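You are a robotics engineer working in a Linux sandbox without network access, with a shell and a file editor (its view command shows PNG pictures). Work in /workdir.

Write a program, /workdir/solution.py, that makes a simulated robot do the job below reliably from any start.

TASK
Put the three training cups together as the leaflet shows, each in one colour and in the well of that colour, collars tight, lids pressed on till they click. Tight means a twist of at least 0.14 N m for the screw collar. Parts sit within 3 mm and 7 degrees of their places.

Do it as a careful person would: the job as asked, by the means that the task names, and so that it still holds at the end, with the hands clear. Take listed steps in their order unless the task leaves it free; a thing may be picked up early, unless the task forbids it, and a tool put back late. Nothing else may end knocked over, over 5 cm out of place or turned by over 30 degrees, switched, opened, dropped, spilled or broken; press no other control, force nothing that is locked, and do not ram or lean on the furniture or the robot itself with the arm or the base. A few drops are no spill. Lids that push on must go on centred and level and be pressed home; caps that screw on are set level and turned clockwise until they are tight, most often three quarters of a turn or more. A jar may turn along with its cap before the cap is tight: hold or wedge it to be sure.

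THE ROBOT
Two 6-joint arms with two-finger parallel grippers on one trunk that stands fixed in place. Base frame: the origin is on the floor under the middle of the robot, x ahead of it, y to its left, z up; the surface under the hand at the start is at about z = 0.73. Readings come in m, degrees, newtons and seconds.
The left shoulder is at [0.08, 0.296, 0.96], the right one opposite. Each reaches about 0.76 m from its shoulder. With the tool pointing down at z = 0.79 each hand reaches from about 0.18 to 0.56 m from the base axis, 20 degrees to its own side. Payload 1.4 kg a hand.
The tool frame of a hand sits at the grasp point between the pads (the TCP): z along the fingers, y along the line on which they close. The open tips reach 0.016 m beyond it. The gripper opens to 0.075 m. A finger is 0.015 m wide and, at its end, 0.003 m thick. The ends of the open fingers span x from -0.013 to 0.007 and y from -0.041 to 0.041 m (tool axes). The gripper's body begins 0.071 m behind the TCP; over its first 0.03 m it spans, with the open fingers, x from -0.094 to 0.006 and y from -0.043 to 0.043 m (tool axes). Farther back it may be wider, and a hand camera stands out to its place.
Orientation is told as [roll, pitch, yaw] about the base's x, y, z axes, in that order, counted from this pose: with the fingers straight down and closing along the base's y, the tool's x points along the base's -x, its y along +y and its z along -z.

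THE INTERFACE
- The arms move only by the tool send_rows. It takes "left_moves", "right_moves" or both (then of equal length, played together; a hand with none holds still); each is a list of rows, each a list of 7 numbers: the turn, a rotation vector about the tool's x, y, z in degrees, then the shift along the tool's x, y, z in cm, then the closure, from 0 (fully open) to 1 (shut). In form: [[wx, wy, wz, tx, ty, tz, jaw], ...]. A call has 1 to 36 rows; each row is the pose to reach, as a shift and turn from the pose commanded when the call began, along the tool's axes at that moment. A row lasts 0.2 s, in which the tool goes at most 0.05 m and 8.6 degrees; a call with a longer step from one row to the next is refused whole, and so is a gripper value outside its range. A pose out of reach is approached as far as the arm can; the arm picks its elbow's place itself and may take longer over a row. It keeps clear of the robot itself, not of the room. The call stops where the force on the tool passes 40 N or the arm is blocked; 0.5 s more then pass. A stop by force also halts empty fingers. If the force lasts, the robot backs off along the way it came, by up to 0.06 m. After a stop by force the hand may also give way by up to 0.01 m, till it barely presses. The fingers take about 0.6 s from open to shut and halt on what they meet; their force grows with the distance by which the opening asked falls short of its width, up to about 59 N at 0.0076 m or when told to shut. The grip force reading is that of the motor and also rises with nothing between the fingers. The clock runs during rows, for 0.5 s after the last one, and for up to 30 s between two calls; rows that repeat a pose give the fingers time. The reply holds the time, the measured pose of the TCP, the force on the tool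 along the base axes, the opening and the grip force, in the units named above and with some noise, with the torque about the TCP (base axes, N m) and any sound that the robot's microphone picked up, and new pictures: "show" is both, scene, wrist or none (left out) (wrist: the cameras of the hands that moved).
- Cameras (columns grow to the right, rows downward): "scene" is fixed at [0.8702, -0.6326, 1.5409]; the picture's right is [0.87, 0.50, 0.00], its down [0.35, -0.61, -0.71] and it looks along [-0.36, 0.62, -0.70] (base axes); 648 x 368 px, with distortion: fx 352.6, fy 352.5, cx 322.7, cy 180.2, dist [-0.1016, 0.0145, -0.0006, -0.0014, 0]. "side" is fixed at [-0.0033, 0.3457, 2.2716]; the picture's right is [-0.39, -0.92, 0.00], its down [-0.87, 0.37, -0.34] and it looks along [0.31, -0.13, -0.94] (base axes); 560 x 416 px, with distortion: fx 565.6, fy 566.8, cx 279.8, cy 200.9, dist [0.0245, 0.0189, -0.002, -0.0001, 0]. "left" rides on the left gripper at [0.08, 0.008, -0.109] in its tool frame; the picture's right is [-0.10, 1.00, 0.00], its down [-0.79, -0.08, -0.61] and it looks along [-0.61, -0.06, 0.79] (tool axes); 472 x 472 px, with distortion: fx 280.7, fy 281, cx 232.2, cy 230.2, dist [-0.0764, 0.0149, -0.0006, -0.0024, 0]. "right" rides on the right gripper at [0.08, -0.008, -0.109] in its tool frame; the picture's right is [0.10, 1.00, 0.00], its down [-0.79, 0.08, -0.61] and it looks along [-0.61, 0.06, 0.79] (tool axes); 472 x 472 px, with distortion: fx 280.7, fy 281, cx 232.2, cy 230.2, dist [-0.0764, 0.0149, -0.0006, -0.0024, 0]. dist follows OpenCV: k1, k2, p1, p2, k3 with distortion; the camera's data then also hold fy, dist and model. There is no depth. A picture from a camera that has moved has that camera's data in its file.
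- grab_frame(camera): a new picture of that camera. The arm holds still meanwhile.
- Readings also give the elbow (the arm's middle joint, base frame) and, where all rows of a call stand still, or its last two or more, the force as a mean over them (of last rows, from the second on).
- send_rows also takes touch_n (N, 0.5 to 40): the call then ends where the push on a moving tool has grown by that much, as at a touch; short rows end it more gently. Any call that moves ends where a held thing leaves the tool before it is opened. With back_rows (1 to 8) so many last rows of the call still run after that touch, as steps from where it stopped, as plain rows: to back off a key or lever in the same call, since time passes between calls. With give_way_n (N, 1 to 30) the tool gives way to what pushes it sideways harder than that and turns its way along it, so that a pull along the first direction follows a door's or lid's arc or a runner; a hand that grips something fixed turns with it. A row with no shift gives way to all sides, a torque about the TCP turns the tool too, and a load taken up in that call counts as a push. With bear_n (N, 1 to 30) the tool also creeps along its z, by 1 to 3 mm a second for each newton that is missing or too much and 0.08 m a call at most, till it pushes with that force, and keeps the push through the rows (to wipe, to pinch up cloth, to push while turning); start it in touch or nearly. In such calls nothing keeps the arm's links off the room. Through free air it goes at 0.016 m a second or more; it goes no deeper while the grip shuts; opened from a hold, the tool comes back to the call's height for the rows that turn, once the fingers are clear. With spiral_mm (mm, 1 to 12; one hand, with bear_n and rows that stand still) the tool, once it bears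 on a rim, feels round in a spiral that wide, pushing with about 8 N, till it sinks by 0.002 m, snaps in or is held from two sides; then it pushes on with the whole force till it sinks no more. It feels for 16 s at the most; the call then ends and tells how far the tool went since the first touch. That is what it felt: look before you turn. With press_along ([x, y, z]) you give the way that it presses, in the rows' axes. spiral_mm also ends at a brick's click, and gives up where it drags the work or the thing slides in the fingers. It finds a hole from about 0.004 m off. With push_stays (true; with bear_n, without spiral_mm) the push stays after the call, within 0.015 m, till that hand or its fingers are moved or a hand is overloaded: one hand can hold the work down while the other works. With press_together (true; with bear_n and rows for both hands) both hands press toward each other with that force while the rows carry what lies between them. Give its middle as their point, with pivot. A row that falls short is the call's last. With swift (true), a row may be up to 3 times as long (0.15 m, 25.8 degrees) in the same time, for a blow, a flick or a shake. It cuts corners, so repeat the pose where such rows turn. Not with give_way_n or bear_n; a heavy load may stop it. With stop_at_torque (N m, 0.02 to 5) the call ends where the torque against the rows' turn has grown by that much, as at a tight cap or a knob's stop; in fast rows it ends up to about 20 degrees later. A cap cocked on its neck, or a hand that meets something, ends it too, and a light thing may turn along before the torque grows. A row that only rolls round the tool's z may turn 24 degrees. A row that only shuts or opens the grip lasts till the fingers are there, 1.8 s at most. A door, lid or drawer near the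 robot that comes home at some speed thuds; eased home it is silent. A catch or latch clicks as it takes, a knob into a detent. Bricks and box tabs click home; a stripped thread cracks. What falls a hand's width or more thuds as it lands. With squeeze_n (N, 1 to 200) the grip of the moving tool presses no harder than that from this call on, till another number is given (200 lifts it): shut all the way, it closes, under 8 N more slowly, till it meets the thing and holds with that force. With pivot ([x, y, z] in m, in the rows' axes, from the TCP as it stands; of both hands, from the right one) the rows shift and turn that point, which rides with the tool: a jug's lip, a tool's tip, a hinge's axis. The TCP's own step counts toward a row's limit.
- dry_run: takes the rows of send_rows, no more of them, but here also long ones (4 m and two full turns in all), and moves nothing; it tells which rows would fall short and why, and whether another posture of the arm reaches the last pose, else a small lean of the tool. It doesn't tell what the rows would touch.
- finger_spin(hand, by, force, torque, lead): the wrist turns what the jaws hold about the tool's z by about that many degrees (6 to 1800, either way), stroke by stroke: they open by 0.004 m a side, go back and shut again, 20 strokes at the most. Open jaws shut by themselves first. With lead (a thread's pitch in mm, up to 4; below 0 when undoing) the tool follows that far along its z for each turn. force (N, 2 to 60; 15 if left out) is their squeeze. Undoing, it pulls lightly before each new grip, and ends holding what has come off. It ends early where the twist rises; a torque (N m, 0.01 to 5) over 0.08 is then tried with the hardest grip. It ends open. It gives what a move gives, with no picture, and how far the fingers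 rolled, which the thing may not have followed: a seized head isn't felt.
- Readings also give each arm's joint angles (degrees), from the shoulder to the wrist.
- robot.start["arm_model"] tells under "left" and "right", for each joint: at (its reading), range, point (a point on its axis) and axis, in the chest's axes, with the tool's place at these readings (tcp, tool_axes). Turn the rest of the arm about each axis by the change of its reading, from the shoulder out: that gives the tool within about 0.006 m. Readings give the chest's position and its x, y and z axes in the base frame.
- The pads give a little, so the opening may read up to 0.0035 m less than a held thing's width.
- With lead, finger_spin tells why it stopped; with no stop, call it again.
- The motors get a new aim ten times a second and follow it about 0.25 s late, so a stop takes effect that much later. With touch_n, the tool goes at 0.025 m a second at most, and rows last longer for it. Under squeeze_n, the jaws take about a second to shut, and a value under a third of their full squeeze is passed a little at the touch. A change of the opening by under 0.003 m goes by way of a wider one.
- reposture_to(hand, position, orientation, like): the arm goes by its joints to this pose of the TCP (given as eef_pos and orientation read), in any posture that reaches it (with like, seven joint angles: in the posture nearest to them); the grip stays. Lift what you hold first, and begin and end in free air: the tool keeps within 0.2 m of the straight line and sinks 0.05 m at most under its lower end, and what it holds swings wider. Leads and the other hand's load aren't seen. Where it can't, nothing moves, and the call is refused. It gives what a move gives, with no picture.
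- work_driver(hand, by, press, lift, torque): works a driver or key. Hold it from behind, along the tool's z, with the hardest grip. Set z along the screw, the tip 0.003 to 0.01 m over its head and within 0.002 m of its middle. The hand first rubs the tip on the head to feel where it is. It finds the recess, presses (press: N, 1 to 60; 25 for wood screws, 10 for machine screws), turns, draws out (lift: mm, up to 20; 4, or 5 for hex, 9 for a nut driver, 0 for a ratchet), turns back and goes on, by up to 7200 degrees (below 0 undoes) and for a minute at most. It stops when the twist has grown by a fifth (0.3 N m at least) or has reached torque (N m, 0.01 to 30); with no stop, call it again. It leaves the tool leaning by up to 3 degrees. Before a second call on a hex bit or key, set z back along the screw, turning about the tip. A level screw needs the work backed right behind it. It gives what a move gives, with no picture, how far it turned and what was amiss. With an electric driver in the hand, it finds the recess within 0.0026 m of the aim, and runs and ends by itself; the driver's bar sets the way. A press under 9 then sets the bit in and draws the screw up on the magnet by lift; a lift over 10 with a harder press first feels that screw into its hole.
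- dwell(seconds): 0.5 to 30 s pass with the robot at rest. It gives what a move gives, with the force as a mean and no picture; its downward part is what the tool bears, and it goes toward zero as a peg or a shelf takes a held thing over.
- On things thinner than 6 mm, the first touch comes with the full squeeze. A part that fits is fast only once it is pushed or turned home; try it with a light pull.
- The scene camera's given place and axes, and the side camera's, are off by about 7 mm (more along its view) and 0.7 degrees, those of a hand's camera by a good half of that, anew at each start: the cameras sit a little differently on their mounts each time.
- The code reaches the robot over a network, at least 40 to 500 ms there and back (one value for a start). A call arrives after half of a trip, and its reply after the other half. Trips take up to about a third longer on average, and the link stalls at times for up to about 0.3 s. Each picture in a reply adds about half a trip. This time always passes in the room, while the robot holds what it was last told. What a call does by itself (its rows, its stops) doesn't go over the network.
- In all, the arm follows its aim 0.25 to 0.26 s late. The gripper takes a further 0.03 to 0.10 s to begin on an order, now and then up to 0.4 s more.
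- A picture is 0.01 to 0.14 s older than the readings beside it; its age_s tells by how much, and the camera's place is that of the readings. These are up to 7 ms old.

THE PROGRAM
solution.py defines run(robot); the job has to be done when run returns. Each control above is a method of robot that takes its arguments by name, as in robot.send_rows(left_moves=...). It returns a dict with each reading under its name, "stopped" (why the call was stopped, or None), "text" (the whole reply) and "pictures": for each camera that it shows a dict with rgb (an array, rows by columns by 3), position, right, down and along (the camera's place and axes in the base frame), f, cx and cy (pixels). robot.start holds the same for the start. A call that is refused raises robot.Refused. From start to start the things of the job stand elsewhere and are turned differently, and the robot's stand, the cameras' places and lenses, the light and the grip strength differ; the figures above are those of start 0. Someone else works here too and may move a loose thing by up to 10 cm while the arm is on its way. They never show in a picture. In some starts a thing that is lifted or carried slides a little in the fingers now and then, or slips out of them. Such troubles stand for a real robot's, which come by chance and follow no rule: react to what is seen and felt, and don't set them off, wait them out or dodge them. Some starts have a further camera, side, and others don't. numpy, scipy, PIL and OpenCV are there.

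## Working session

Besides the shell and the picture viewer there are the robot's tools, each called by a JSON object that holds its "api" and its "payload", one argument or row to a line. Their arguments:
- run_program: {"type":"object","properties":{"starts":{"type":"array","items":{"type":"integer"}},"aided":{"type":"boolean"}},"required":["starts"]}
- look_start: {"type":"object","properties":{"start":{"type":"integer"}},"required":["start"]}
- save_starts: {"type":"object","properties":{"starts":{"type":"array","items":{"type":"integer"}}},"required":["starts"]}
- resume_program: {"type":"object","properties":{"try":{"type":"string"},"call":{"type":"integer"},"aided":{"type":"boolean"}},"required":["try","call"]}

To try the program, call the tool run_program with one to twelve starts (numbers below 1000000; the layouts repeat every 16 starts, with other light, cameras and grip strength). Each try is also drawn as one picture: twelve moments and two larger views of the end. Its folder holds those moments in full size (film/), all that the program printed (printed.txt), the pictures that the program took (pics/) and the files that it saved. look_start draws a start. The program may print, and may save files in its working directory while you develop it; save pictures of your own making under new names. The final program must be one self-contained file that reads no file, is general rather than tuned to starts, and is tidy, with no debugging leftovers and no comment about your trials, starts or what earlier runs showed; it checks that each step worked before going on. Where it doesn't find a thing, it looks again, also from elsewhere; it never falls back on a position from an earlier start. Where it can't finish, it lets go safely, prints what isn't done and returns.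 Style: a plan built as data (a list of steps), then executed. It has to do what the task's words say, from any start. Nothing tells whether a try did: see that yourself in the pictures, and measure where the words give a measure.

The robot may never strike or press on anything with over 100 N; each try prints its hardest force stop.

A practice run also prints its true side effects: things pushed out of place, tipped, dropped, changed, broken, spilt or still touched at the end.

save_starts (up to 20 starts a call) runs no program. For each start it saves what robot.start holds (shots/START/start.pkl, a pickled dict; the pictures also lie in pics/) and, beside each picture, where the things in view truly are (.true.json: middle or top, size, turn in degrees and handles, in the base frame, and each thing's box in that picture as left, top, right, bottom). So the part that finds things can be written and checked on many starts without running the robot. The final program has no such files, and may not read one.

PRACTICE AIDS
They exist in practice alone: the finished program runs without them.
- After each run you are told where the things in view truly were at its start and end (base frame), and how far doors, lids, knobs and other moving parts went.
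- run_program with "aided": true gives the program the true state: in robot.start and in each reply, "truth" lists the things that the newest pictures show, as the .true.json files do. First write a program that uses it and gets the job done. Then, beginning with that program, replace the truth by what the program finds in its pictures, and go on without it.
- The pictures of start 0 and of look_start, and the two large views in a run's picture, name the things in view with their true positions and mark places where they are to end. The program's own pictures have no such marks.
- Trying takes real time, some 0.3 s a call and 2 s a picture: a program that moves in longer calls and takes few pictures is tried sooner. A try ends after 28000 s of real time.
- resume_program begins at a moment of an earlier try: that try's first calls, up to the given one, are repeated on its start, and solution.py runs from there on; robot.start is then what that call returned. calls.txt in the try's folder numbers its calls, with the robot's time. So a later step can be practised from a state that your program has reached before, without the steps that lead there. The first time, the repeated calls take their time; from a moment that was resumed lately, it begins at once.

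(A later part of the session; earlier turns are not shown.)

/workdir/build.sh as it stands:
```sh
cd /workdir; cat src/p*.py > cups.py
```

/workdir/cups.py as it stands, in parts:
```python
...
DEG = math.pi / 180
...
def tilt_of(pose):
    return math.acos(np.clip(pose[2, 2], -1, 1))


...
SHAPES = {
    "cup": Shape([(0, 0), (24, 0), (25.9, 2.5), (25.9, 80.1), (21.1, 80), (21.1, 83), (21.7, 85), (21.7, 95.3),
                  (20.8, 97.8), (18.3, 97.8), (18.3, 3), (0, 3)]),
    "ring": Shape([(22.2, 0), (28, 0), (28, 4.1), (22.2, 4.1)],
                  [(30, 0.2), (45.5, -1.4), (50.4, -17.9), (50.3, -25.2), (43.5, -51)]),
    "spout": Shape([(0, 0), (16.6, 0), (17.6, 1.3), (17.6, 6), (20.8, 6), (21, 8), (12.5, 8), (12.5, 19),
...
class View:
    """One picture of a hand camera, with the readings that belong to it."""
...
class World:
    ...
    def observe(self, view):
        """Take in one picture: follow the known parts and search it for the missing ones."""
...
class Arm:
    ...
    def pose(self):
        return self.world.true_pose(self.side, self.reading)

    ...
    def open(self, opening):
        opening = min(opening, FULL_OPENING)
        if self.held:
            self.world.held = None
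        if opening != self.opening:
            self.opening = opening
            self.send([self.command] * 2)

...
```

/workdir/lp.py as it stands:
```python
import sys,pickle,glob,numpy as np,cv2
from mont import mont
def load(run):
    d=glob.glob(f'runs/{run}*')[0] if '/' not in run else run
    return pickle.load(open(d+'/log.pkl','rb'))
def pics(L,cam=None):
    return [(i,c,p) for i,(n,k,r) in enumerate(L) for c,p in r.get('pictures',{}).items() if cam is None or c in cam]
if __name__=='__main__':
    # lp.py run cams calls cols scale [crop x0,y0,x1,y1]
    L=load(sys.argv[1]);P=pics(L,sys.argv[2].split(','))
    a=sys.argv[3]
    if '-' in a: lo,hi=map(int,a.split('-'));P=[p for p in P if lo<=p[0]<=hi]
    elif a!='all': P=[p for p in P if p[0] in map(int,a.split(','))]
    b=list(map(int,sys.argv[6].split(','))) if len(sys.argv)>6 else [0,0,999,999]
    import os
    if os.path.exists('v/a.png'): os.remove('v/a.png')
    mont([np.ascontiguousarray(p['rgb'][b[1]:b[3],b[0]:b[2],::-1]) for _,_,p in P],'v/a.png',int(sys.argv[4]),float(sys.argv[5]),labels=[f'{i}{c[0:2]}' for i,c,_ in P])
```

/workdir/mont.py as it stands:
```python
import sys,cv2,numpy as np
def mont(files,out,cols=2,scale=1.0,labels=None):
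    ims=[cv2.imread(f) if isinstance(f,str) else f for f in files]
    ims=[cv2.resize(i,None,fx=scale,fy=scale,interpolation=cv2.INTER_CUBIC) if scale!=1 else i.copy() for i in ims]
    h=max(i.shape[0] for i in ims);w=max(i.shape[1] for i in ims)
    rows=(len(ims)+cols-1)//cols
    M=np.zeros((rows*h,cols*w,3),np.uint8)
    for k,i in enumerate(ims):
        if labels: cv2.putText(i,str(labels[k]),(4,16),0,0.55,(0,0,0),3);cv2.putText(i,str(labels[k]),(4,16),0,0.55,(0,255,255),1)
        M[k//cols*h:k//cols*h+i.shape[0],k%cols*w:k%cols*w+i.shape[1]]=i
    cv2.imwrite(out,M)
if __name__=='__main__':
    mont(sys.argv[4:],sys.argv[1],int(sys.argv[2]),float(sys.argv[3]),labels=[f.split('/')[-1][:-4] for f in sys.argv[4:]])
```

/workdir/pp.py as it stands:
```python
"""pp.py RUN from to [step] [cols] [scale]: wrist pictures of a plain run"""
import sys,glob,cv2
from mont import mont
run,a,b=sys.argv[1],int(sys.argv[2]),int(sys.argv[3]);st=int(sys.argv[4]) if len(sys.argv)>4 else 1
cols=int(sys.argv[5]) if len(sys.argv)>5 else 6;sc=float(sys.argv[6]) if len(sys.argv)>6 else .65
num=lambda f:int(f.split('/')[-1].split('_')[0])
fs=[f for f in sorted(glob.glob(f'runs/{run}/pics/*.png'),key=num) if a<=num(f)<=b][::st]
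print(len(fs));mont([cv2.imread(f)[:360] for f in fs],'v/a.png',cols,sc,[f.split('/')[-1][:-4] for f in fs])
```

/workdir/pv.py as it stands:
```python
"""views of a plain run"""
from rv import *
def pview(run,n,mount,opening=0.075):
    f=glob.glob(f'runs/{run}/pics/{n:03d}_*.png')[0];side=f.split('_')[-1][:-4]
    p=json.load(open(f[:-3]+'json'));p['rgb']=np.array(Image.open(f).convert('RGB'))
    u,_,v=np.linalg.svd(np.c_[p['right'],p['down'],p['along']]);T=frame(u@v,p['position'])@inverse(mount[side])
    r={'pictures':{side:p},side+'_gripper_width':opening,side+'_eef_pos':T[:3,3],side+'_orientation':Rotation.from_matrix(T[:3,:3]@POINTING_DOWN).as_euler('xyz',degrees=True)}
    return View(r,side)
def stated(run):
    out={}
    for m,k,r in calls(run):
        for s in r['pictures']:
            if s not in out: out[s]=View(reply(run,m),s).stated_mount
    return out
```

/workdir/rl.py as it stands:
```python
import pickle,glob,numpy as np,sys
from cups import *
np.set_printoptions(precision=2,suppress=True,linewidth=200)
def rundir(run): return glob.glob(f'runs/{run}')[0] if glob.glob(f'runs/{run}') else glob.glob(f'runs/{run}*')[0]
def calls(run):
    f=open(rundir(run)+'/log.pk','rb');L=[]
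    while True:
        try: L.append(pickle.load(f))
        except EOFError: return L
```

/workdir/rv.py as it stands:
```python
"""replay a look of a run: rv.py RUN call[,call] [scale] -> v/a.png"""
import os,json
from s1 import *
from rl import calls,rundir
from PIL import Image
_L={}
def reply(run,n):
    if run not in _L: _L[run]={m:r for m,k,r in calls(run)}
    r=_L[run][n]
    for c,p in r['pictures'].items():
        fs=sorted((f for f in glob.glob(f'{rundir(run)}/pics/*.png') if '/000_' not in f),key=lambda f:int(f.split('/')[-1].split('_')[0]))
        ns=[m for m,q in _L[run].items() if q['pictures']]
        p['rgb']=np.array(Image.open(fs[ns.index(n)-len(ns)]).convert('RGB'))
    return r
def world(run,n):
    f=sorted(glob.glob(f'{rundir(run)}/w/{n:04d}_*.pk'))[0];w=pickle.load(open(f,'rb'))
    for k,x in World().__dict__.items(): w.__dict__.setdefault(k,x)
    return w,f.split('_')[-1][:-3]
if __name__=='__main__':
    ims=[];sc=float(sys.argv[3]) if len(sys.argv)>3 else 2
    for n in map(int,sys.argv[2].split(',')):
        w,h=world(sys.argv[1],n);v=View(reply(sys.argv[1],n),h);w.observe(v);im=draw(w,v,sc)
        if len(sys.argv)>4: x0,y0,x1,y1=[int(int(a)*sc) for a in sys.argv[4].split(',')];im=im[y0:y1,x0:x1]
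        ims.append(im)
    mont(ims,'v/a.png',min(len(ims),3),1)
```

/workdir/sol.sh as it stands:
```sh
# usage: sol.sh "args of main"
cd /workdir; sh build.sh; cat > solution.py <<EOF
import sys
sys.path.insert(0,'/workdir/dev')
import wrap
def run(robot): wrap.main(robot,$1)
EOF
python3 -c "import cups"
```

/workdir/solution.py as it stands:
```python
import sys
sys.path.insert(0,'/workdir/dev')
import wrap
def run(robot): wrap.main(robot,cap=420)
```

View /workdir/v/a.png

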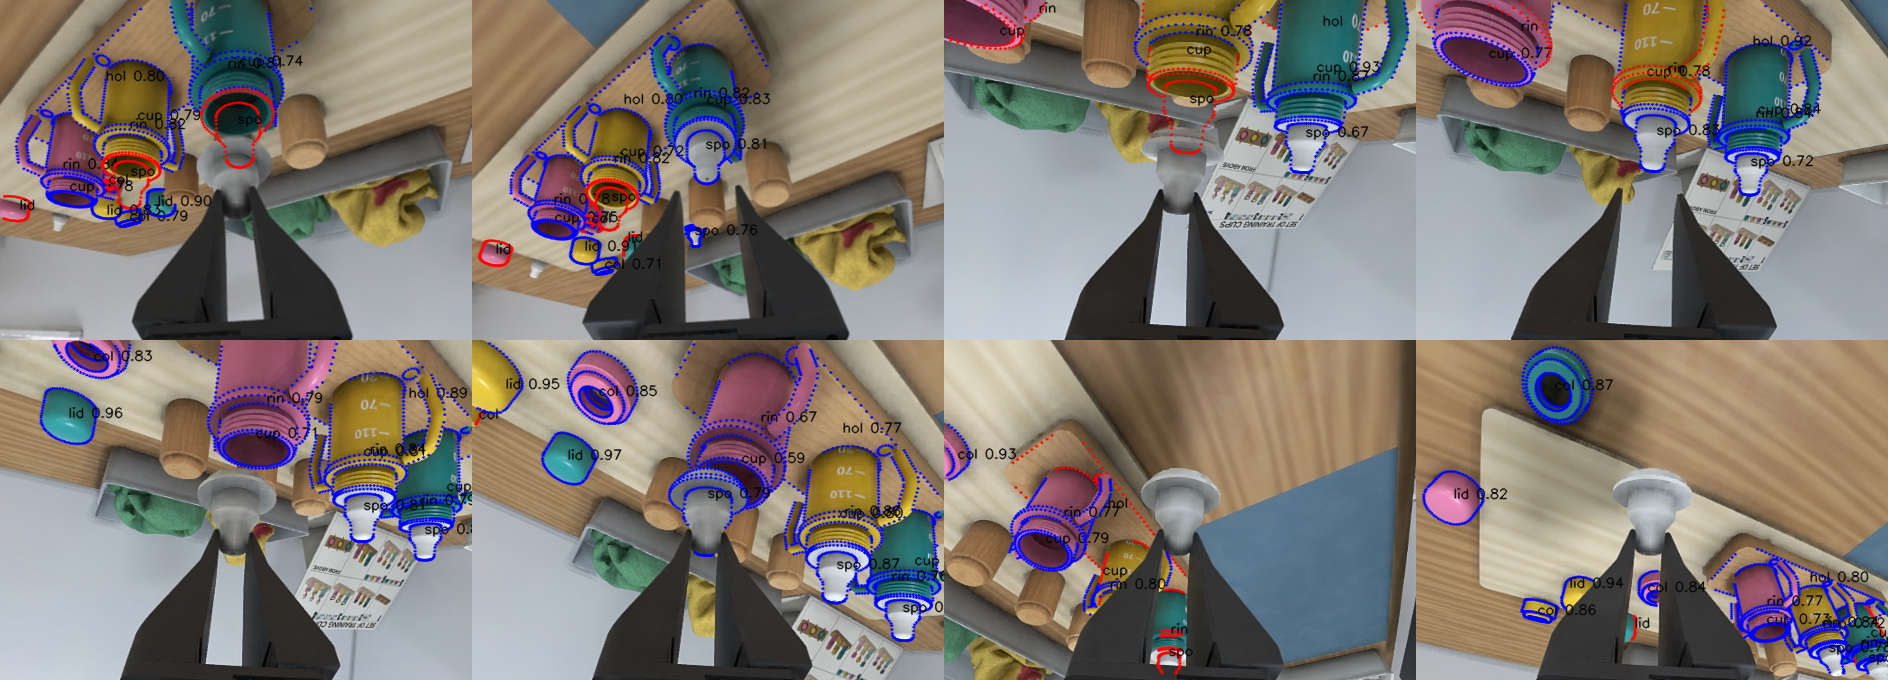

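```bash
cd /workdir; export OMP_NUM_THREADS=1; ls runs/032_start70/w | sed -n 55,80p | tr '\n' ' '; cat > s29.py <<'EOF'
from pv import *
import cups as C
M=stated('032_start70');ims=[]
ms=C.match_shape;V=[0]
def m2(view,shape,colour,pose,doubt,others,reaches):
    r=ms(view,shape,colour,pose,doubt,others,reaches)
    if colour==2 and shape is SHAPES['cup']: print('      ',reaches,r and ('q%.2f n%d'%(r.quality,r.count),np.round(r.pose[:3,3]*1000,1),round(tilt_of(r.pose)/DEG,1)))
    return r
C.match_shape=m2
n0=min(int(f.split('/')[-1][:4]) for f in glob.glob('runs/032_start70/w/0*') if int(f.split('/')[-1][:4])>190)
w,h=world('032_start70',n0)
for n,op in ((219,.041),(228,.041),(230,.041),(234,.014),(237,.014),(239,.014),(241,.014),(244,.03),(249,.041),(254,.014),(256,.014),(258,.014),(261,.014),(264,.03),(267,.041),(273,.014),(276,.014),(278,.014),(282,.014),(287,.014)):
    v=pview('031_start70',n,M,op);w.observe(v)
    for p in w.parts:
        if p.colour==2 and p.kind in('cup','ring') : print(n,p,np.round(p.pose[:3,3]*1000,1),round(tilt_of(p.pose)/DEG,1),p.seen and round(p.seen.quality,2),p.misses)
EOF
python3 s29.py
```

```text
0190_right.pk 0194_left.pk 0198_left.pk 0200_left.pk 0202_left.pk 0204_left.pk 0207_left.pk 0211_right.pk 0213_right.pk 0217_right.pk 0219_right.pk 0221_right.pk 0223_right.pk 0225_right.pk 0228_right.pk 0231_right.pk 0234_right.pk 0239_right.pk 0241_right.pk 0243_right.pk 0245_right.pk 0248_right.pk 0251_right.pk 0255_right.pk 0257_right.pk 0259_right.pk        [4, 2] ('q0.82 n96', array([ 450.7, -158.7,  744.6]), 6.7)
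219 pink cup [ 449.7 -156.9  745.1] 8.3 0.82 0
219 pink ring [ 452.4 -159.7  828.3] 0.1 0.75 0
       [6, 4, 2] ('q0.83 n20', array([ 448.6, -158. ,  745.1]), 8.1)
228 pink cup [ 449.7 -156.9  745.1] 8.3 None 0
228 pink ring [ 452.4 -159.8  828.3] 0.1 None 0
       [6, 4, 2] ('q0.84 n48', array([ 448.8, -156.4,  742.5]), 9.1)
230 pink cup [ 447.  -158.9  744.2] 8.7 0.84 0
230 pink ring [ 452.4 -159.7  828.3] 0.2 0.83 0
234 pink cup [ 447.  -158.9  744.2] 8.7 None 0
234 pink ring [ 452.4 -159.7  828.3] 0.2 None 0
       [4, 2] ('q0.69 n78', array([ 451.1, -162.4,  745.6]), 3.9)
       (16, 10, 6, 4, 2) ('q0.78 n81', array([ 451.8, -158. ,  747.2]), 3.3)
237 pink cup [ 448.8 -162.8  744.1] 6.6 0.69 0
237 pink ring [ 452.6 -160.2  828.3] 0.3 0.83 0
       [4, 2] ('q0.73 n78', array([ 451.5, -164.4,  745.5]), 3.3)
239 pink cup [ 448.8 -163.   744.1] 6.6 None 0
239 pink ring [ 452.6 -160.3  828.3] 0.3 0.82 0
       [4, 2] ('q0.67 n79', array([ 451.3, -165.1,  745.2]), 3.3)
       (16, 10, 6, 4, 2) ('q0.79 n80', array([ 452.2, -160.6,  746.8]), 2.5)
241 pink cup [ 451.7 -159.3  747.4] 2.6 0.79 0
241 pink ring [ 452.7 -160.2  828.3] 0.3 0.8 0
       [10, 6, 4, 2] ('q0.76 n84', array([ 451.5, -158.9,  747. ]), 2.9)
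244 pink cup [ 451.4 -158.8  747.5] 2.7 0.76 0
244 pink ring [ 452.7 -160.3  828.2] 0.3 0.78 0
249 pink cup [ 451.7 -158.6  747.4] 2.7 None 0
249 pink ring [ 453.  -160.2  828.2] 0.3 None 0
254 pink cup [ 451.7 -158.6  747.4] 2.7 None 0
254 pink ring [ 453.  -160.2  828.2] 0.3 None 0
256 pink cup [ 451.7 -158.6  747.4] 2.7 None 0
256 pink ring [ 453.  -159.9  828.2] 0.3 None 0
258 pink cup [ 451.6 -158.5  747.4] 2.7 None 0
258 pink ring [ 452.9 -160.   828.2] 0.3 None 0
261 pink cup [ 451.6 -158.5  747.4] 2.7 None 0
261 pink ring [ 452.9 -160.   828.2] 0.3 None 0
       [10, 6, 4, 2] ('q0.68 n66', array([ 450.4, -159.7,  747.9]), 1.2)
       (16, 10, 6, 4, 2) ('q0.56 n66', array([ 447.5, -159. ,  748. ]), 3.5)
264 pink cup [ 450.7 -158.5  747.8] 1.9 0.68 0
264 pink ring [ 452.8 -159.9  828.2] 0.3 None 0
267 pink cup [ 450.7 -158.4  747.8] 1.9 None 0
267 pink ring [ 452.7 -159.8  828.2] 0.3 None 0
273 pink cup [ 450.8 -158.4  747.8] 1.9 None 0
273 pink ring [ 452.9 -159.7  828.2] 0.3 None 0
       [4, 2] ('q0.65 n78', array([ 451.8, -160.8,  746.9]), 1.4)
       (16, 10, 6, 4, 2) ('q0.61 n80', array([ 450.8, -159.5,  746.8]), 2.8)
276 pink cup [ 450.7 -159.3  747.8] 1.4 0.65 0
276 pink ring [ 453.  -160.   828.1] 0.3 0.81 0
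       [4, 2] ('q0.56 n91', array([ 451.3, -161.4,  748.4]), 0.4)
       (16, 10, 6, 4, 2) ('q0.54 n90', array([ 450.6, -161.9,  747.8]), 1.3)
278 pink cup [ 450.9 -159.6  747.9] 1.1 0.56 0
278 pink ring [ 453.  -160.1  828. ] 0.4 0.8 0
       [4, 2] ('q0.58 n78', array([ 451.1, -160.6,  748.6]), 0.6)
       (16, 10, 6, 4, 2) ('q0.59 n80', array([ 450.9, -160.8,  748.9]), 0.5)
282 pink cup [ 451.1 -159.5  747.9] 0.8 0.58 0
282 pink ring [ 452.8 -159.8  828. ] 0.4 0.71 0
       [4, 2] ('q0.73 n60', array([ 451.2, -160.4,  748.4]), 0.5)
287 pink cup [ 450.8 -159.3  748. ] 0.9 0.73 0
287 pink ring [ 452.7 -159.6  828. ] 0.5 0.82 0
```

```bash
cd /workdir; python3 pp.py 031_start71 586 612 1 5 .8; cp v/a.png v/b.png; python3 pp.py 031_start71 186 232 1 6 .66; sh sol.sh "cap=330"
```

```text
8
15
```

View /workdir/v/b.png

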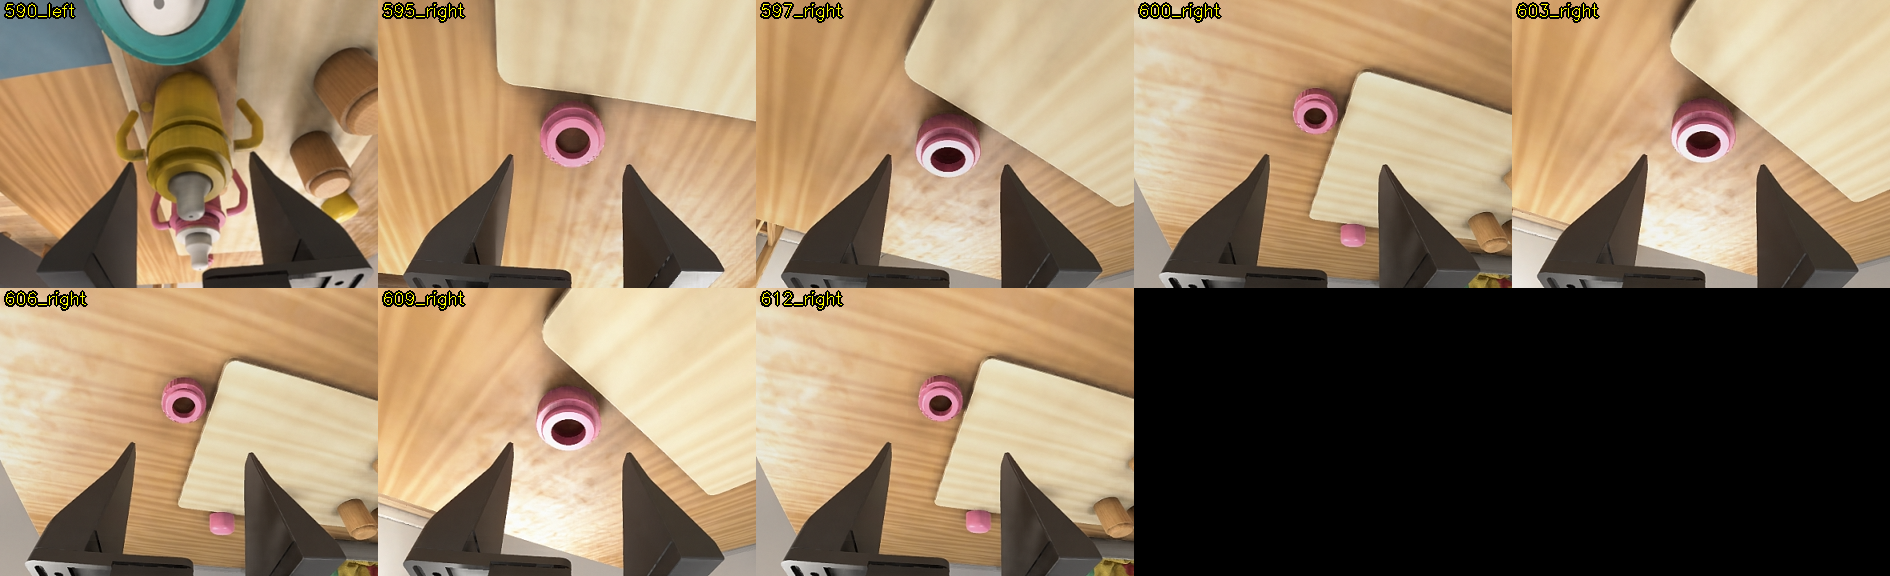

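View /workdir/v/a.png

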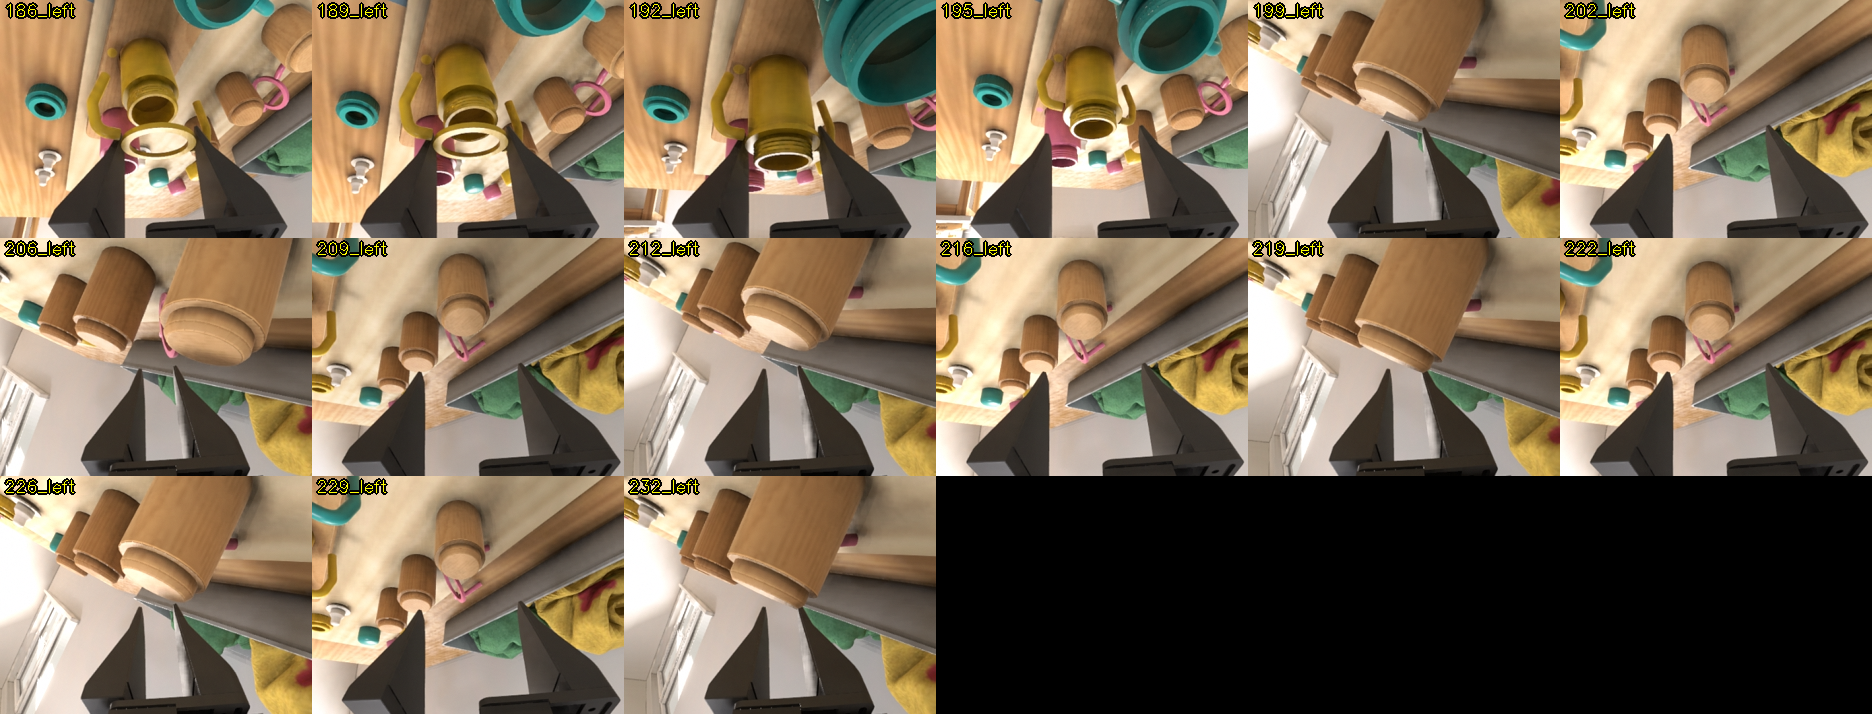

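{"api": "run_program", "payload": {
  "starts": [71,72],
  "aided": true
}}

```text
start 71: the program ran to its end; ended at 903 s after 331 calls; force stops 0; side effects: cups teal collar is still touched; picture: runs/033_start71/film.png
truly, at the start (base frame, m): training cup middle [0.604, 0.308, 0.79], turned -16.0 degrees; handle ring middle [0.64, -0.108, 0.764], turned -90.0 degrees; drinking spout middle [0.346, -0.299, 0.749], turned -167.0 degrees; training cup middle [0.545, 0.226, 0.79], turned 86.0 degrees; handle ring middle [0.436, 0.287, 0.752], turned 64.0 degrees; drinking spout middle [0.358, -0.224, 0.749], turned -168.0 degrees; training cup middle [0.495, 0.465, 0.79], turned 74.0 degrees; handle ring middle [0.649, 0.071, 0.77], turned -168.0 degrees; drinking spout middle [0.527, -0.153, 0.76], turned -154.0 degrees; screw collar middle [0.355, -0.075, 0.742], turned -104.0 degrees; cup lid middle [0.607, -0.235, 0.758], turned -11.0 degrees; screw collar middle [0.502, -0.232, 0.753], turned -74.0 degrees; cup lid middle [0.696, -0.19, 0.753], turned 96.0 degrees; screw collar middle [0.456, -0.425, 0.742], turned 141.0 degrees; cup lid middle [0.696, -0.292, 0.753], turned 161.0 degrees; cup holder middle [0.455, 0.04, 0.754], turned -90.0 degrees
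truly, at the end (base frame, m): training cup middle [0.456, 0.135, 0.797], turned -102.0 degrees; handle ring middle [0.456, 0.135, 0.803], turned -140.0 degrees; drinking spout middle [0.456, -0.054, 0.859], turned -135.0 degrees; training cup middle [0.455, 0.04, 0.797], turned 61.0 degrees; handle ring middle [0.456, 0.041, 0.802], turned -91.0 degrees; drinking spout middle [0.456, 0.04, 0.859], turned -138.0 degrees; training cup middle [0.455, -0.055, 0.797], turned -7.0 degrees; handle ring middle [0.456, -0.055, 0.802], turned 96.0 degrees; drinking spout middle [0.456, 0.136, 0.859], turned -167.0 degrees; screw collar middle [0.456, 0.135, 0.845], turned 147.0 degrees; cup lid middle [0.607, -0.235, 0.758], turned -11.0 degrees; screw collar middle [0.502, -0.232, 0.753], turned -74.0 degrees; cup lid middle [0.697, -0.19, 0.753], turned 96.0 degrees; screw collar middle [0.456, -0.425, 0.742], turned 141.0 degrees; cup lid middle [0.697, -0.292, 0.753], turned 161.0 degrees; cup holder middle [0.455, 0.04, 0.754], turned -90.0 degrees

start 72: the program ran to its end; ended at 1037 s after 331 calls; force stops 0; side effects: none; picture: runs/033_start72/film.png
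truly, at the start (base frame, m): training cup middle [0.328, 0.413, 0.756], turned -99.0 degrees; handle ring middle [0.6, -0.05, 0.771], turned -90.0 degrees; drinking spout middle [0.361, 0.04, 0.749], turned -98.0 degrees; training cup middle [0.509, 0.24, 0.79], turned -102.0 degrees; handle ring middle [0.656, 0.23, 0.77], turned 3.0 degrees; drinking spout middle [0.573, -0.33, 0.76], turned 49.0 degrees; training cup middle [0.556, 0.365, 0.79], turned -136.0 degrees; handle ring middle [0.6, 0.04, 0.771], turned -90.0 degrees; drinking spout middle [0.377, -0.325, 0.754], turned -100.0 degrees; screw collar middle [0.427, -0.412, 0.748], turned 106.0 degrees; cup lid middle [0.588, -0.409, 0.754], turned 84.0 degrees; screw collar middle [0.699, -0.271, 0.748], turned 93.0 degrees; cup lid middle [0.489, -0.155, 0.758], turned 169.0 degrees; screw collar middle [0.669, -0.155, 0.753], turned 126.0 degrees; cup lid middle [0.576, -0.192, 0.758], turned -65.0 degrees; cup holder middle [0.455, 0.04, 0.754], turned -90.0 degrees
truly, at the end (base frame, m): training cup middle [0.456, 0.136, 0.797], turned 159.0 degrees; handle ring middle [0.457, 0.136, 0.802], turned -90.0 degrees; drinking spout middle [0.361, 0.04, 0.749], turned -98.0 degrees; training cup middle [0.457, 0.04, 0.797], turned -129.0 degrees; handle ring middle [0.326, -0.183, 0.745], turned -61.0 degrees; drinking spout middle [0.573, -0.33, 0.76], turned 49.0 degrees; training cup middle [0.456, -0.056, 0.797], turned 172.0 degrees; handle ring middle [0.6, 0.04, 0.771], turned -90.0 degrees; drinking spout middle [0.377, -0.325, 0.754], turned -100.0 degrees; screw collar middle [0.427, -0.412, 0.748], turned 106.0 degrees; cup lid middle [0.588, -0.409, 0.754], turned 84.0 degrees;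 screw collar middle [0.699, -0.271, 0.748], turned 93.0 degrees; cup lid middle [0.489, -0.155, 0.758], turned 169.0 degrees; screw collar middle [0.669, -0.155, 0.753], turned 126.0 degrees; cup lid middle [0.576, -0.192, 0.758], turned -65.0 degrees; cup holder middle [0.456, 0.04, 0.754], turned -90.0 degrees
```

```bash
cd /workdir; cat so.py | head -20; python3 so.py 033; grep -n "=====\|PRINT\|plan\|NOPLAN" runs/033_start72/out.txt | cut -c1-230
```

```text
import sys,glob,re
# so.py RUN : short summary of each start
for f in sorted(glob.glob(f'/workdir/runs/{sys.argv[1]}*/out.txt')):
    print('##',f.split('/')[-2]);last=None;steps=[];k=0
    for l in open(f):
        l=re.sub(r'\s+',' ',l).strip()
        if '=====' in l: w=l.split();steps.append(w[3]+':'+w[0]);cur=w[3]
        elif 'PRINT' in l or 'Error' in l or 'END' in l or re.search(r'thud|crack|blocked|passed its|left the tool',l):
            t=re.sub(r'^\d+ \d+s ','',l)
            if t!=last and k<int(sys.argv[2] if len(sys.argv)>2 else 12) or 'END' in l: print('  ',l[:170]);k+=1
            last=t
    print('  ',*steps)
## 033_start71
   24 55s PRINT moving away pink ring
   38 98s PRINT put aside pink ring
   331 903s END real 1090 cpu 108
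   0:0 1:24 2:44 3:63 4:81 5:103 6:124 7:146 8:187 9:207 10:223 11:239 12:258 %.0f'%(time.time()-T0,time.process_time()));r=att(j,step):say('=====',i,step.text,'real
## 033_start72
   252 800s PRINT put the ring on the yellow cup: the yellow ring does not come to sit
   331 1037s END real 1025 cpu 213
   0:0 1:48 2:48 3:83 4:102 5:125 6:143 %.0f'%(time.time()-T0,time.process_time()));r=att(j,step):say('=====',i,step.text,'real
1:0 0s ===== 0 look over the table real 0 cpu 1
68:48 120s ===== 1 make room round the holder real 119 cpu 24
69:48 120s ===== 2 stand the teal cup in its well real 128 cpu 33
70:48 120s  plan t teal cup [373.4 410.6 755.8] t90.6 h172 UNSEEN err[-3.0 4.9 -0.8] T90 Y-99.0 l [307.9 420.4 758.7] q[ 14  85 -32] d0.256 lean11 b80 w52 c11.0 -> [330.0 -228.9 755.8]
83:62 169s  plan t teal cup [333.3 -230.5 757.7] t90.1 h90 q0.70/167 err[2.2 3.5 1.6] T90 Y179.0 r [332.4 -165.8 761.7] q[ 44 118 -38] d0.359 lean32 b60 w52 c2.0 -> False
104:83 233s ===== 3 stand the yellow cup in its well real 241 cpu 41
105:83 233s  plan t yellow cup [508.5 245.6 741.0] t0.0 h-3 q0.84/52 err[-0.5 5.6 -0.0] T0 Y-102.0 l [505.8 245.7 808.2] q[29 92  4] d0.398 lean20 b20 w52 c0.0 -> False
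123:102 290s ===== 4 stand the pink cup in its well real 304 cpu 47
124:102 290s  plan t pink cup [554.4 371.3 741.2] t0.3 h0 UNSEEN err[-1.4 6.5 0.2] T0 Y-136.0 l [552.0 370.8 808.5] q[37 92  7] d0.446 lean20 b20 w52 c0.0 -> False
146:125 352s ===== 5 put the ring on the teal cup real 370 cpu 54
147:125 352s  plan t teal ring [602.9 -44.8 797.5] t0.2 h90 q0.90/73 err[3.0 5.1 2.0] T0 Y-90.0 r [599.4 -48.4 803.1] q[ 19  76 -18] d0.465 lean40 b40 w56 c0.8 -> False
164:143 405s ===== 6 put the ring on the yellow cup real 428 cpu 60
165:143 405s  plan t yellow ring [678.6 231.1 762.9] t74.5 h1 q0.80/94 err[-9.0 0.5 5.3] T76 Y3.0 l [650.9 280.8 762.2] q[18 91  3] d0.468 lean35 b110 w8 c19.4 -> [341.1 -199.1 755.3]
169:147 436s  plan t yellow ring [687.2 236.7 758.7] t75.3 h3 q0.85/202 err[-0.5 5.3 1.4] T76 Y3.0 l [657.7 285.3 759.1] q[22 93  4] d0.478 lean35 b110 w8 c20.1 -> [341.1 -199.1 755.3]
183:161 486s  plan t yellow ring [341.6 -199.9 755.2] t64.4 h-60 q0.79/184 err[4.7 2.3 -0.4] T65 Y-61.0 r [288.5 -211.1 753.4] q[   1   79 -103] d0.171 lean16 b55 w8 c11.1 -> False
198:179 545s  plan t yellow ring [340.9 -202.0 754.3] t64.4 h-60 q0.67/190 err[4.0 0.2 -1.3] T65 Y-61.0 r [287.8 -213.4 752.4] q[   1   78 -103] d0.169 lean16 b55 w8 c11.4 -> False
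213:196 604s  plan t yellow ring [341.3 -199.6 756.0] t64.5 h-60 q0.68/196 err[4.3 2.6 0.4] T65 Y-61.0 r [288.3 -211.2 753.9] q[   1   78 -103] d0.169 lean16 b55 w8 c11.2 -> False
228:213 660s  plan t yellow ring [341.6 -199.6 755.9] t64.4 h-60 q0.66/199 err[4.5 2.6 0.3] T65 Y-61.0 r [288.5 -211.3 753.6] q[   1   78 -103] d0.168 lean16 b55 w8 c11.2 -> False
243:230 715s  plan t yellow ring [341.7 -198.2 756.7] t64.3 h-60 q0.68/198 err[4.7 3.9 1.1] T65 Y-61.0 r [288.7 -210.0 754.4] q[   1   79 -103] d0.169 lean16 b55 w8 c11.2 -> False
258:247 775s  plan t yellow ring [341.5 -199.8 755.7] t64.6 h-60 q0.67/198 err[4.4 2.4 0.2] T65 Y-61.0 r [288.5 -211.5 753.6] q[   1   78 -104] d0.169 lean16 b55 w8 c11.2 -> False
262:252 800s PRINT put the ring on the yellow cup: the yellow ring does not come to sit
274:266 836s  plan t yellow ring [341.3 -201.0 754.8] t64.7 h-60 q0.65/197 err[4.2 1.2 -0.7] T65 Y-61.0 r [288.2 -212.6 753.0] q[   1   78 -104] d0.170 lean16 b55 w8 c11.3 -> False
289:283 890s  plan t yellow ring [341.7 -199.6 755.7] t64.7 h-60 q0.66/198 err[4.5 2.6 0.2] T65 Y-61.0 r [288.6 -211.4 753.7] q[   1   78 -104] d0.170 lean16 b55 w8 c11.2 -> False
304:300 943s  plan t yellow ring [341.7 -199.5 755.4] t64.7 h-60 q0.68/199 err[4.7 2.7 -0.1] T65 Y-61.0 r [288.7 -211.3 753.2] q[   1   78 -104] d0.169 lean17 b55 w8 c11.3 -> False
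319:317 995s  plan t yellow ring [341.8 -198.9 756.1] t64.6 h-60 q0.66/197 err[4.8 3.2 0.6] T65 Y-61.0 r [288.8 -210.7 754.0] q[   1   78 -104] d0.169 lean16 b55 w8 c11.1 -> False
341:    say('=====',i,step.text,'real %.0f cpu %.0f'%(time.time()-T0,time.process_time()));r=att(j,step)
```

```bash
cd /workdir; export OMP_NUM_THREADS=1; sed -n 183,215p runs/033_start72/out.txt | cut -c1-260; python3 rv.py 033_start72 $(ls runs/033_start72/w | awk -F_ '$1+0>=163 && $1+0<=179 {printf "%s%d", (n++?",":""), $1}') 1.3
```

```text
161 486s  plan t yellow ring [341.6 -199.9 755.2] t64.4 h-60 q0.79/184 err[4.7 2.3 -0.4] T65 Y-61.0 r [288.5 -211.1 753.4] q[   1   79 -103] d0.171 lean16 b55 w8 c11.1 -> False
162 500s     travel l [280.0 520.0 980.0] q[67 90  0] d0.394 lean10 [-2.3 1.2 -1.4]
165 510s     travel r [283.6 -224.0 801.5] q[  19   78 -106] d0.178 lean16 [-1.5 0.6 -0.1]
166 511s   look r | yellow ring [341.7 -199.8 755.3] t64.4 h-60 UNSEEN err[4.7 2.3 -0.3] T65 Y-61.0 | yellow cup [457.6 43.8 748.3] t0.2 h-30 UNSEEN err[0.8 3.8 0.3] T0 Y-129.0
167 516s     travel r [305.3 -209.8 903.3] q[ 50  85 -27] d0.307 lean10 [-0.5 0.6 -0.9]
169 518s   look r | yellow ring LOST | yellow cup [457.8 43.6 748.3] t0.2 h-30 q0.78/92 err[0.9 3.6 0.3] T0 Y-129.0
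170 522s     travel r [338.4 -152.0 903.3] q[ 51  86 -26] d0.351 lean10 [-1.5 1.2 -0.9]
171 523s   look r | yellow ring LOST | yellow cup [457.6 43.5 748.3] t0.3 h-30 q0.78/135 err[0.8 3.6 0.3] T0 Y-129.0
172 526s     travel r [343.2 -351.9 903.3] q[ 50  85 -27] d0.328 lean10 [-0.4 -0.3 0.9]
173 527s   look r | yellow ring LOST | yellow cup [457.5 43.4 748.3] t0.3 h-30 q0.77/78 err[0.7 3.6 0.3] T0 Y-129.0
174 532s     travel r [461.0 -33.7 903.3] q[ 74  86 -26] d0.499 lean10 [-2.7 -0.9 -3.3]
175 533s   look r | yellow ring LOST | yellow cup [457.7 43.5 748.3] t0.3 h-30 q0.80/108 err[0.8 3.7 0.3] T0 Y-129.0
176 538s     travel r [280.0 -520.0 980.0] q[67 90  0] d0.394 lean10 [-4.1 -1.1 2.4]
177 543s     travel l [458.2 82.0 903.3] q[ 67  86 -26] d0.474 lean10 [-1.7 -0.3 -5.4]
179 545s   look l +yellow ring | yellow ring [340.9 -202.0 754.3] t64.4 h-60 q0.67/190 err[4.0 0.2 -1.3] T65 Y-61.0 | yellow cup [457.6 43.6 748.3] t0.3 h-30 q0.80/137 err[0.8 3.7 0.3] T0 Y-129.0
179 545s  plan t yellow ring [340.9 -202.0 754.3] t64.4 h-60 q0.67/190 err[4.0 0.2 -1.3] T65 Y-61.0 r [287.8 -213.4 752.4] q[   1   78 -103] d0.169 lean16 b55 w8 c11.4 -> False
180 559s     travel l [280.0 520.0 980.0] q[67 90  0] d0.394 lean10 [-2.0 0.7 0.5]
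183 570s     travel r [282.9 -226.3 800.5] q[  19   78 -106] d0.176 lean16 [-1.4 1.0 0.3]
184 570s   look r | yellow ring [341.0 -202.0 754.3] t64.4 h-60 UNSEEN err[4.0 0.2 -1.3] T65 Y-61.0 | yellow cup [457.6 43.6 748.3] t0.3 h-30 UNSEEN err[0.8 3.8 0.3] T0 Y-129.0
185 576s     travel r [304.4 -211.8 903.3] q[ 50  85 -27] d0.306 lean10 [-1.4 0.0 -1.2]
187 578s   look r | yellow ring LOST | yellow cup [457.6 43.5 748.3] t0.3 h-30 q0.80/88 err[0.8 3.7 0.3] T0 Y-129.0
188 581s     travel r [338.4 -152.0 903.3] q[ 51  86 -26] d0.351 lean10 [-2.8 1.4 0.3]
189 582s   look r | yellow ring LOST | yellow cup [457.6 43.4 748.3] t0.4 h-30 q0.79/135 err[0.7 3.7 0.3] T0 Y-129.0
190 586s     travel r [343.2 -351.9 903.3] q[ 50  85 -27] d0.328 lean10 [-4.4 0.3 0.7]
191 586s   look r | yellow ring LOST | yellow cup [457.6 43.4 748.3] t0.4 h-30 q0.75/74 err[0.7 3.7 0.3] T0 Y-129.0
192 592s     travel r [461.0 -33.7 903.3] q[ 74  86 -26] d0.499 lean10 [-1.0 0.9 -6.0]
193 593s   look r | yellow ring LOST | yellow cup [457.6 43.4 748.3] t0.4 h-30 q0.79/112 err[0.7 3.7 0.3] T0 Y-129.0
194 598s     travel r [280.0 -520.0 980.0] q[67 90  0] d0.394 lean10 [-4.3 0.6 1.6]
195 603s     travel l [458.2 82.0 903.3] q[ 67  86 -26] d0.474 lean10 [-1.0 -1.6 -4.7]
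196 604s   look l +yellow ring | yellow ring [341.3 -199.6 756.0] t64.5 h-60 q0.68/196 err[4.3 2.6 0.4] T65 Y-61.0 | yellow cup [457.6 43.4 748.4] t0.4 h-30 q0.76/137 err[0.8 3.7 0.4] T0 Y-129.0
196 604s  plan t yellow ring [341.3 -199.6 756.0] t64.5 h-60 q0.68/196 err[4.3 2.6 0.4] T65 Y-61.0 r [288.3 -211.2 753.9] q[   1   78 -103] d0.169 lean16 b55 w8 c11.2 -> False
197 616s     travel l [280.0 520.0 980.0] q[67 90  0] d0.394 lean10 [-2.7 0.1 -0.5]
200 627s     travel r [283.3 -224.3 801.9] q[  19   78 -106] d0.177 lean16 [-1.7 0.3 0.9]
```

View /workdir/v/a.png

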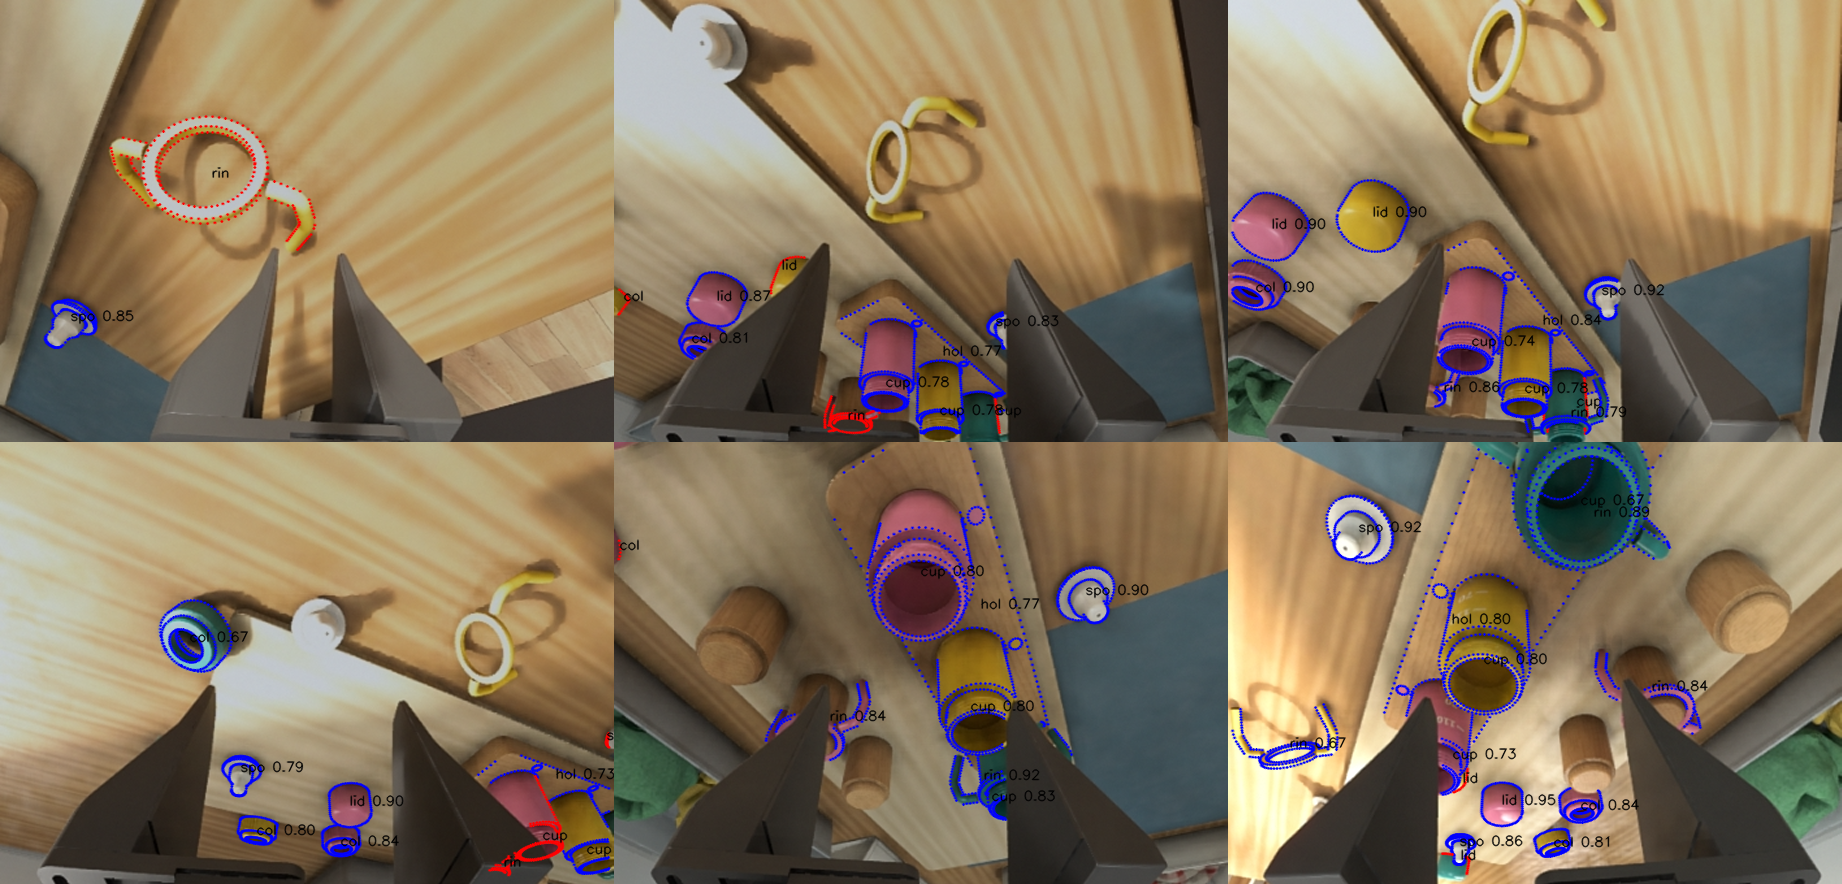

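```bash
cd /workdir; export OMP_NUM_THREADS=1; cp -r src src_031; cat > s30.py <<'EOF'
from pv import *
# pixel values on washed-out faces
v=View(reply('033_start72',166),'right')
for xy in ((160,97),(160,165),(120,125),(232,175),(160,130),(300,100),(30,60)): print(xy,v.rgb[xy[1],xy[0]])
v=View(reply('033_start72',169),'right')
for xy in ((222,125),(250,80),(60,100),(120,210),(300,100)): print(xy,v.rgb[xy[1],xy[0]])
im=np.array(Image.open('runs/031_start71/pics/597_right.png').convert('RGB'))
for xy in ((240,213),(215,200),(240,152),(240,240),(350,100),(100,150)): print(xy,im[xy[1],xy[0]])
print('board levels')
for r in sorted(glob.glob('runs/031_start*')):
    f=sorted(glob.glob(r+'/pics/00[4-9]_left.png'))[0];a=np.array(Image.open(f).convert('RGB'))[:330].min(2);print(r[-7:],np.percentile(a,[50,75,90,99]))
EOF
python3 s30.py; grep -n "def draw" -A22 s1.py
```

```text
(160, 97) [181. 171. 111.]
(160, 165) [189. 193. 197.]
(120, 125) [149. 116.  69.]
(232, 175) [175. 146.  38.]
(160, 130) [188. 168. 122.]
(300, 100) [182. 153. 100.]
(30, 60) [166. 150. 119.]
(222, 125) [194. 195. 186.]
(250, 80) [185. 165.  59.]
(60, 100) [194. 198. 199.]
(120, 210) [134. 117.  89.]
(300, 100) [185. 160. 114.]
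(240, 213) [107  40  53]
(215, 200) [232 228 231]
(240, 152) [110  55  58]
(240, 240) [215 191 165]
(350, 100) [211 188 151]
(100, 150) [201 156 108]
board levels
start64 [112. 147. 173. 210.]
start65 [116. 162. 188. 206.]
start66 [ 68.  96. 115. 127.]
start67 [ 95. 130. 152. 170.]
start68 [ 83. 112. 137. 152.]
start69 [118. 158. 185. 213.]
start70 [ 99. 129. 159. 194.]
start71 [112. 145. 183. 239.]
start72 [ 98. 131. 168. 255.]
start73 [100. 134. 166. 207.]
start74 [103. 126. 160. 199.]
start75 [ 99. 133. 165. 192.]
8:def draw(w,v,sc=1.):
9-    im=cv2.resize(v.rgb.astype(np.uint8)[...,::-1],None,fx=sc,fy=sc,interpolation=cv2.INTER_CUBIC)
10-    for p in w.parts:
11-        if p.pose is None: continue
12-        e=v.outline(p.shape,p.colour,p.pose,w.solids(p))
13-        if len(e.points)<5: continue
14-        U=v.project(carry(p.pose,e.points))
15-        for u in U: cv2.circle(im,tuple(np.round(((u+.5)*sc-.5)*8).astype(int)),6,(255,0,0) if p.seen else (0,0,255),-1,cv2.LINE_AA,3)
16-        cv2.putText(im,p.kind[:3]+(' %.2f'%p.seen.quality if p.seen else ''),tuple((U.mean(0)*sc).astype(int)),0,.45,(0,0,0),1,cv2.LINE_AA)
17-    return im[:int(340*sc)]
18-def truths(L):
19-    T={}
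20-    for n,k,r in L:
21-        for t in r.get('truth',[]):
22-            if t['name'] in KIND: T[KIND[t['name']],tuple(np.round(t['centre'],2))]=t
23-    return [(k[0],t) for k,t in T.items()]
24-def report(w,T):
25-    E=[];bad=[]
26-    for p in w.parts:
27-        if p.pose is None: bad.append('MISSING '+str(p));continue
28-        c=[t for k,t in T if k==p.kind]
29-        t=min(c,key=lambda t:np.linalg.norm(mid(p)-t['centre']));E.append((p,mid(p)-t['centre'],tilt_of(p.pose)/DEG-t['tilt']))
30-    P=np.array([mid(p) for p,_,_ in E]);Dl=np.array([e for _,e,_ in E]);ok=np.linalg.norm(Dl,axis=1)<.03
```

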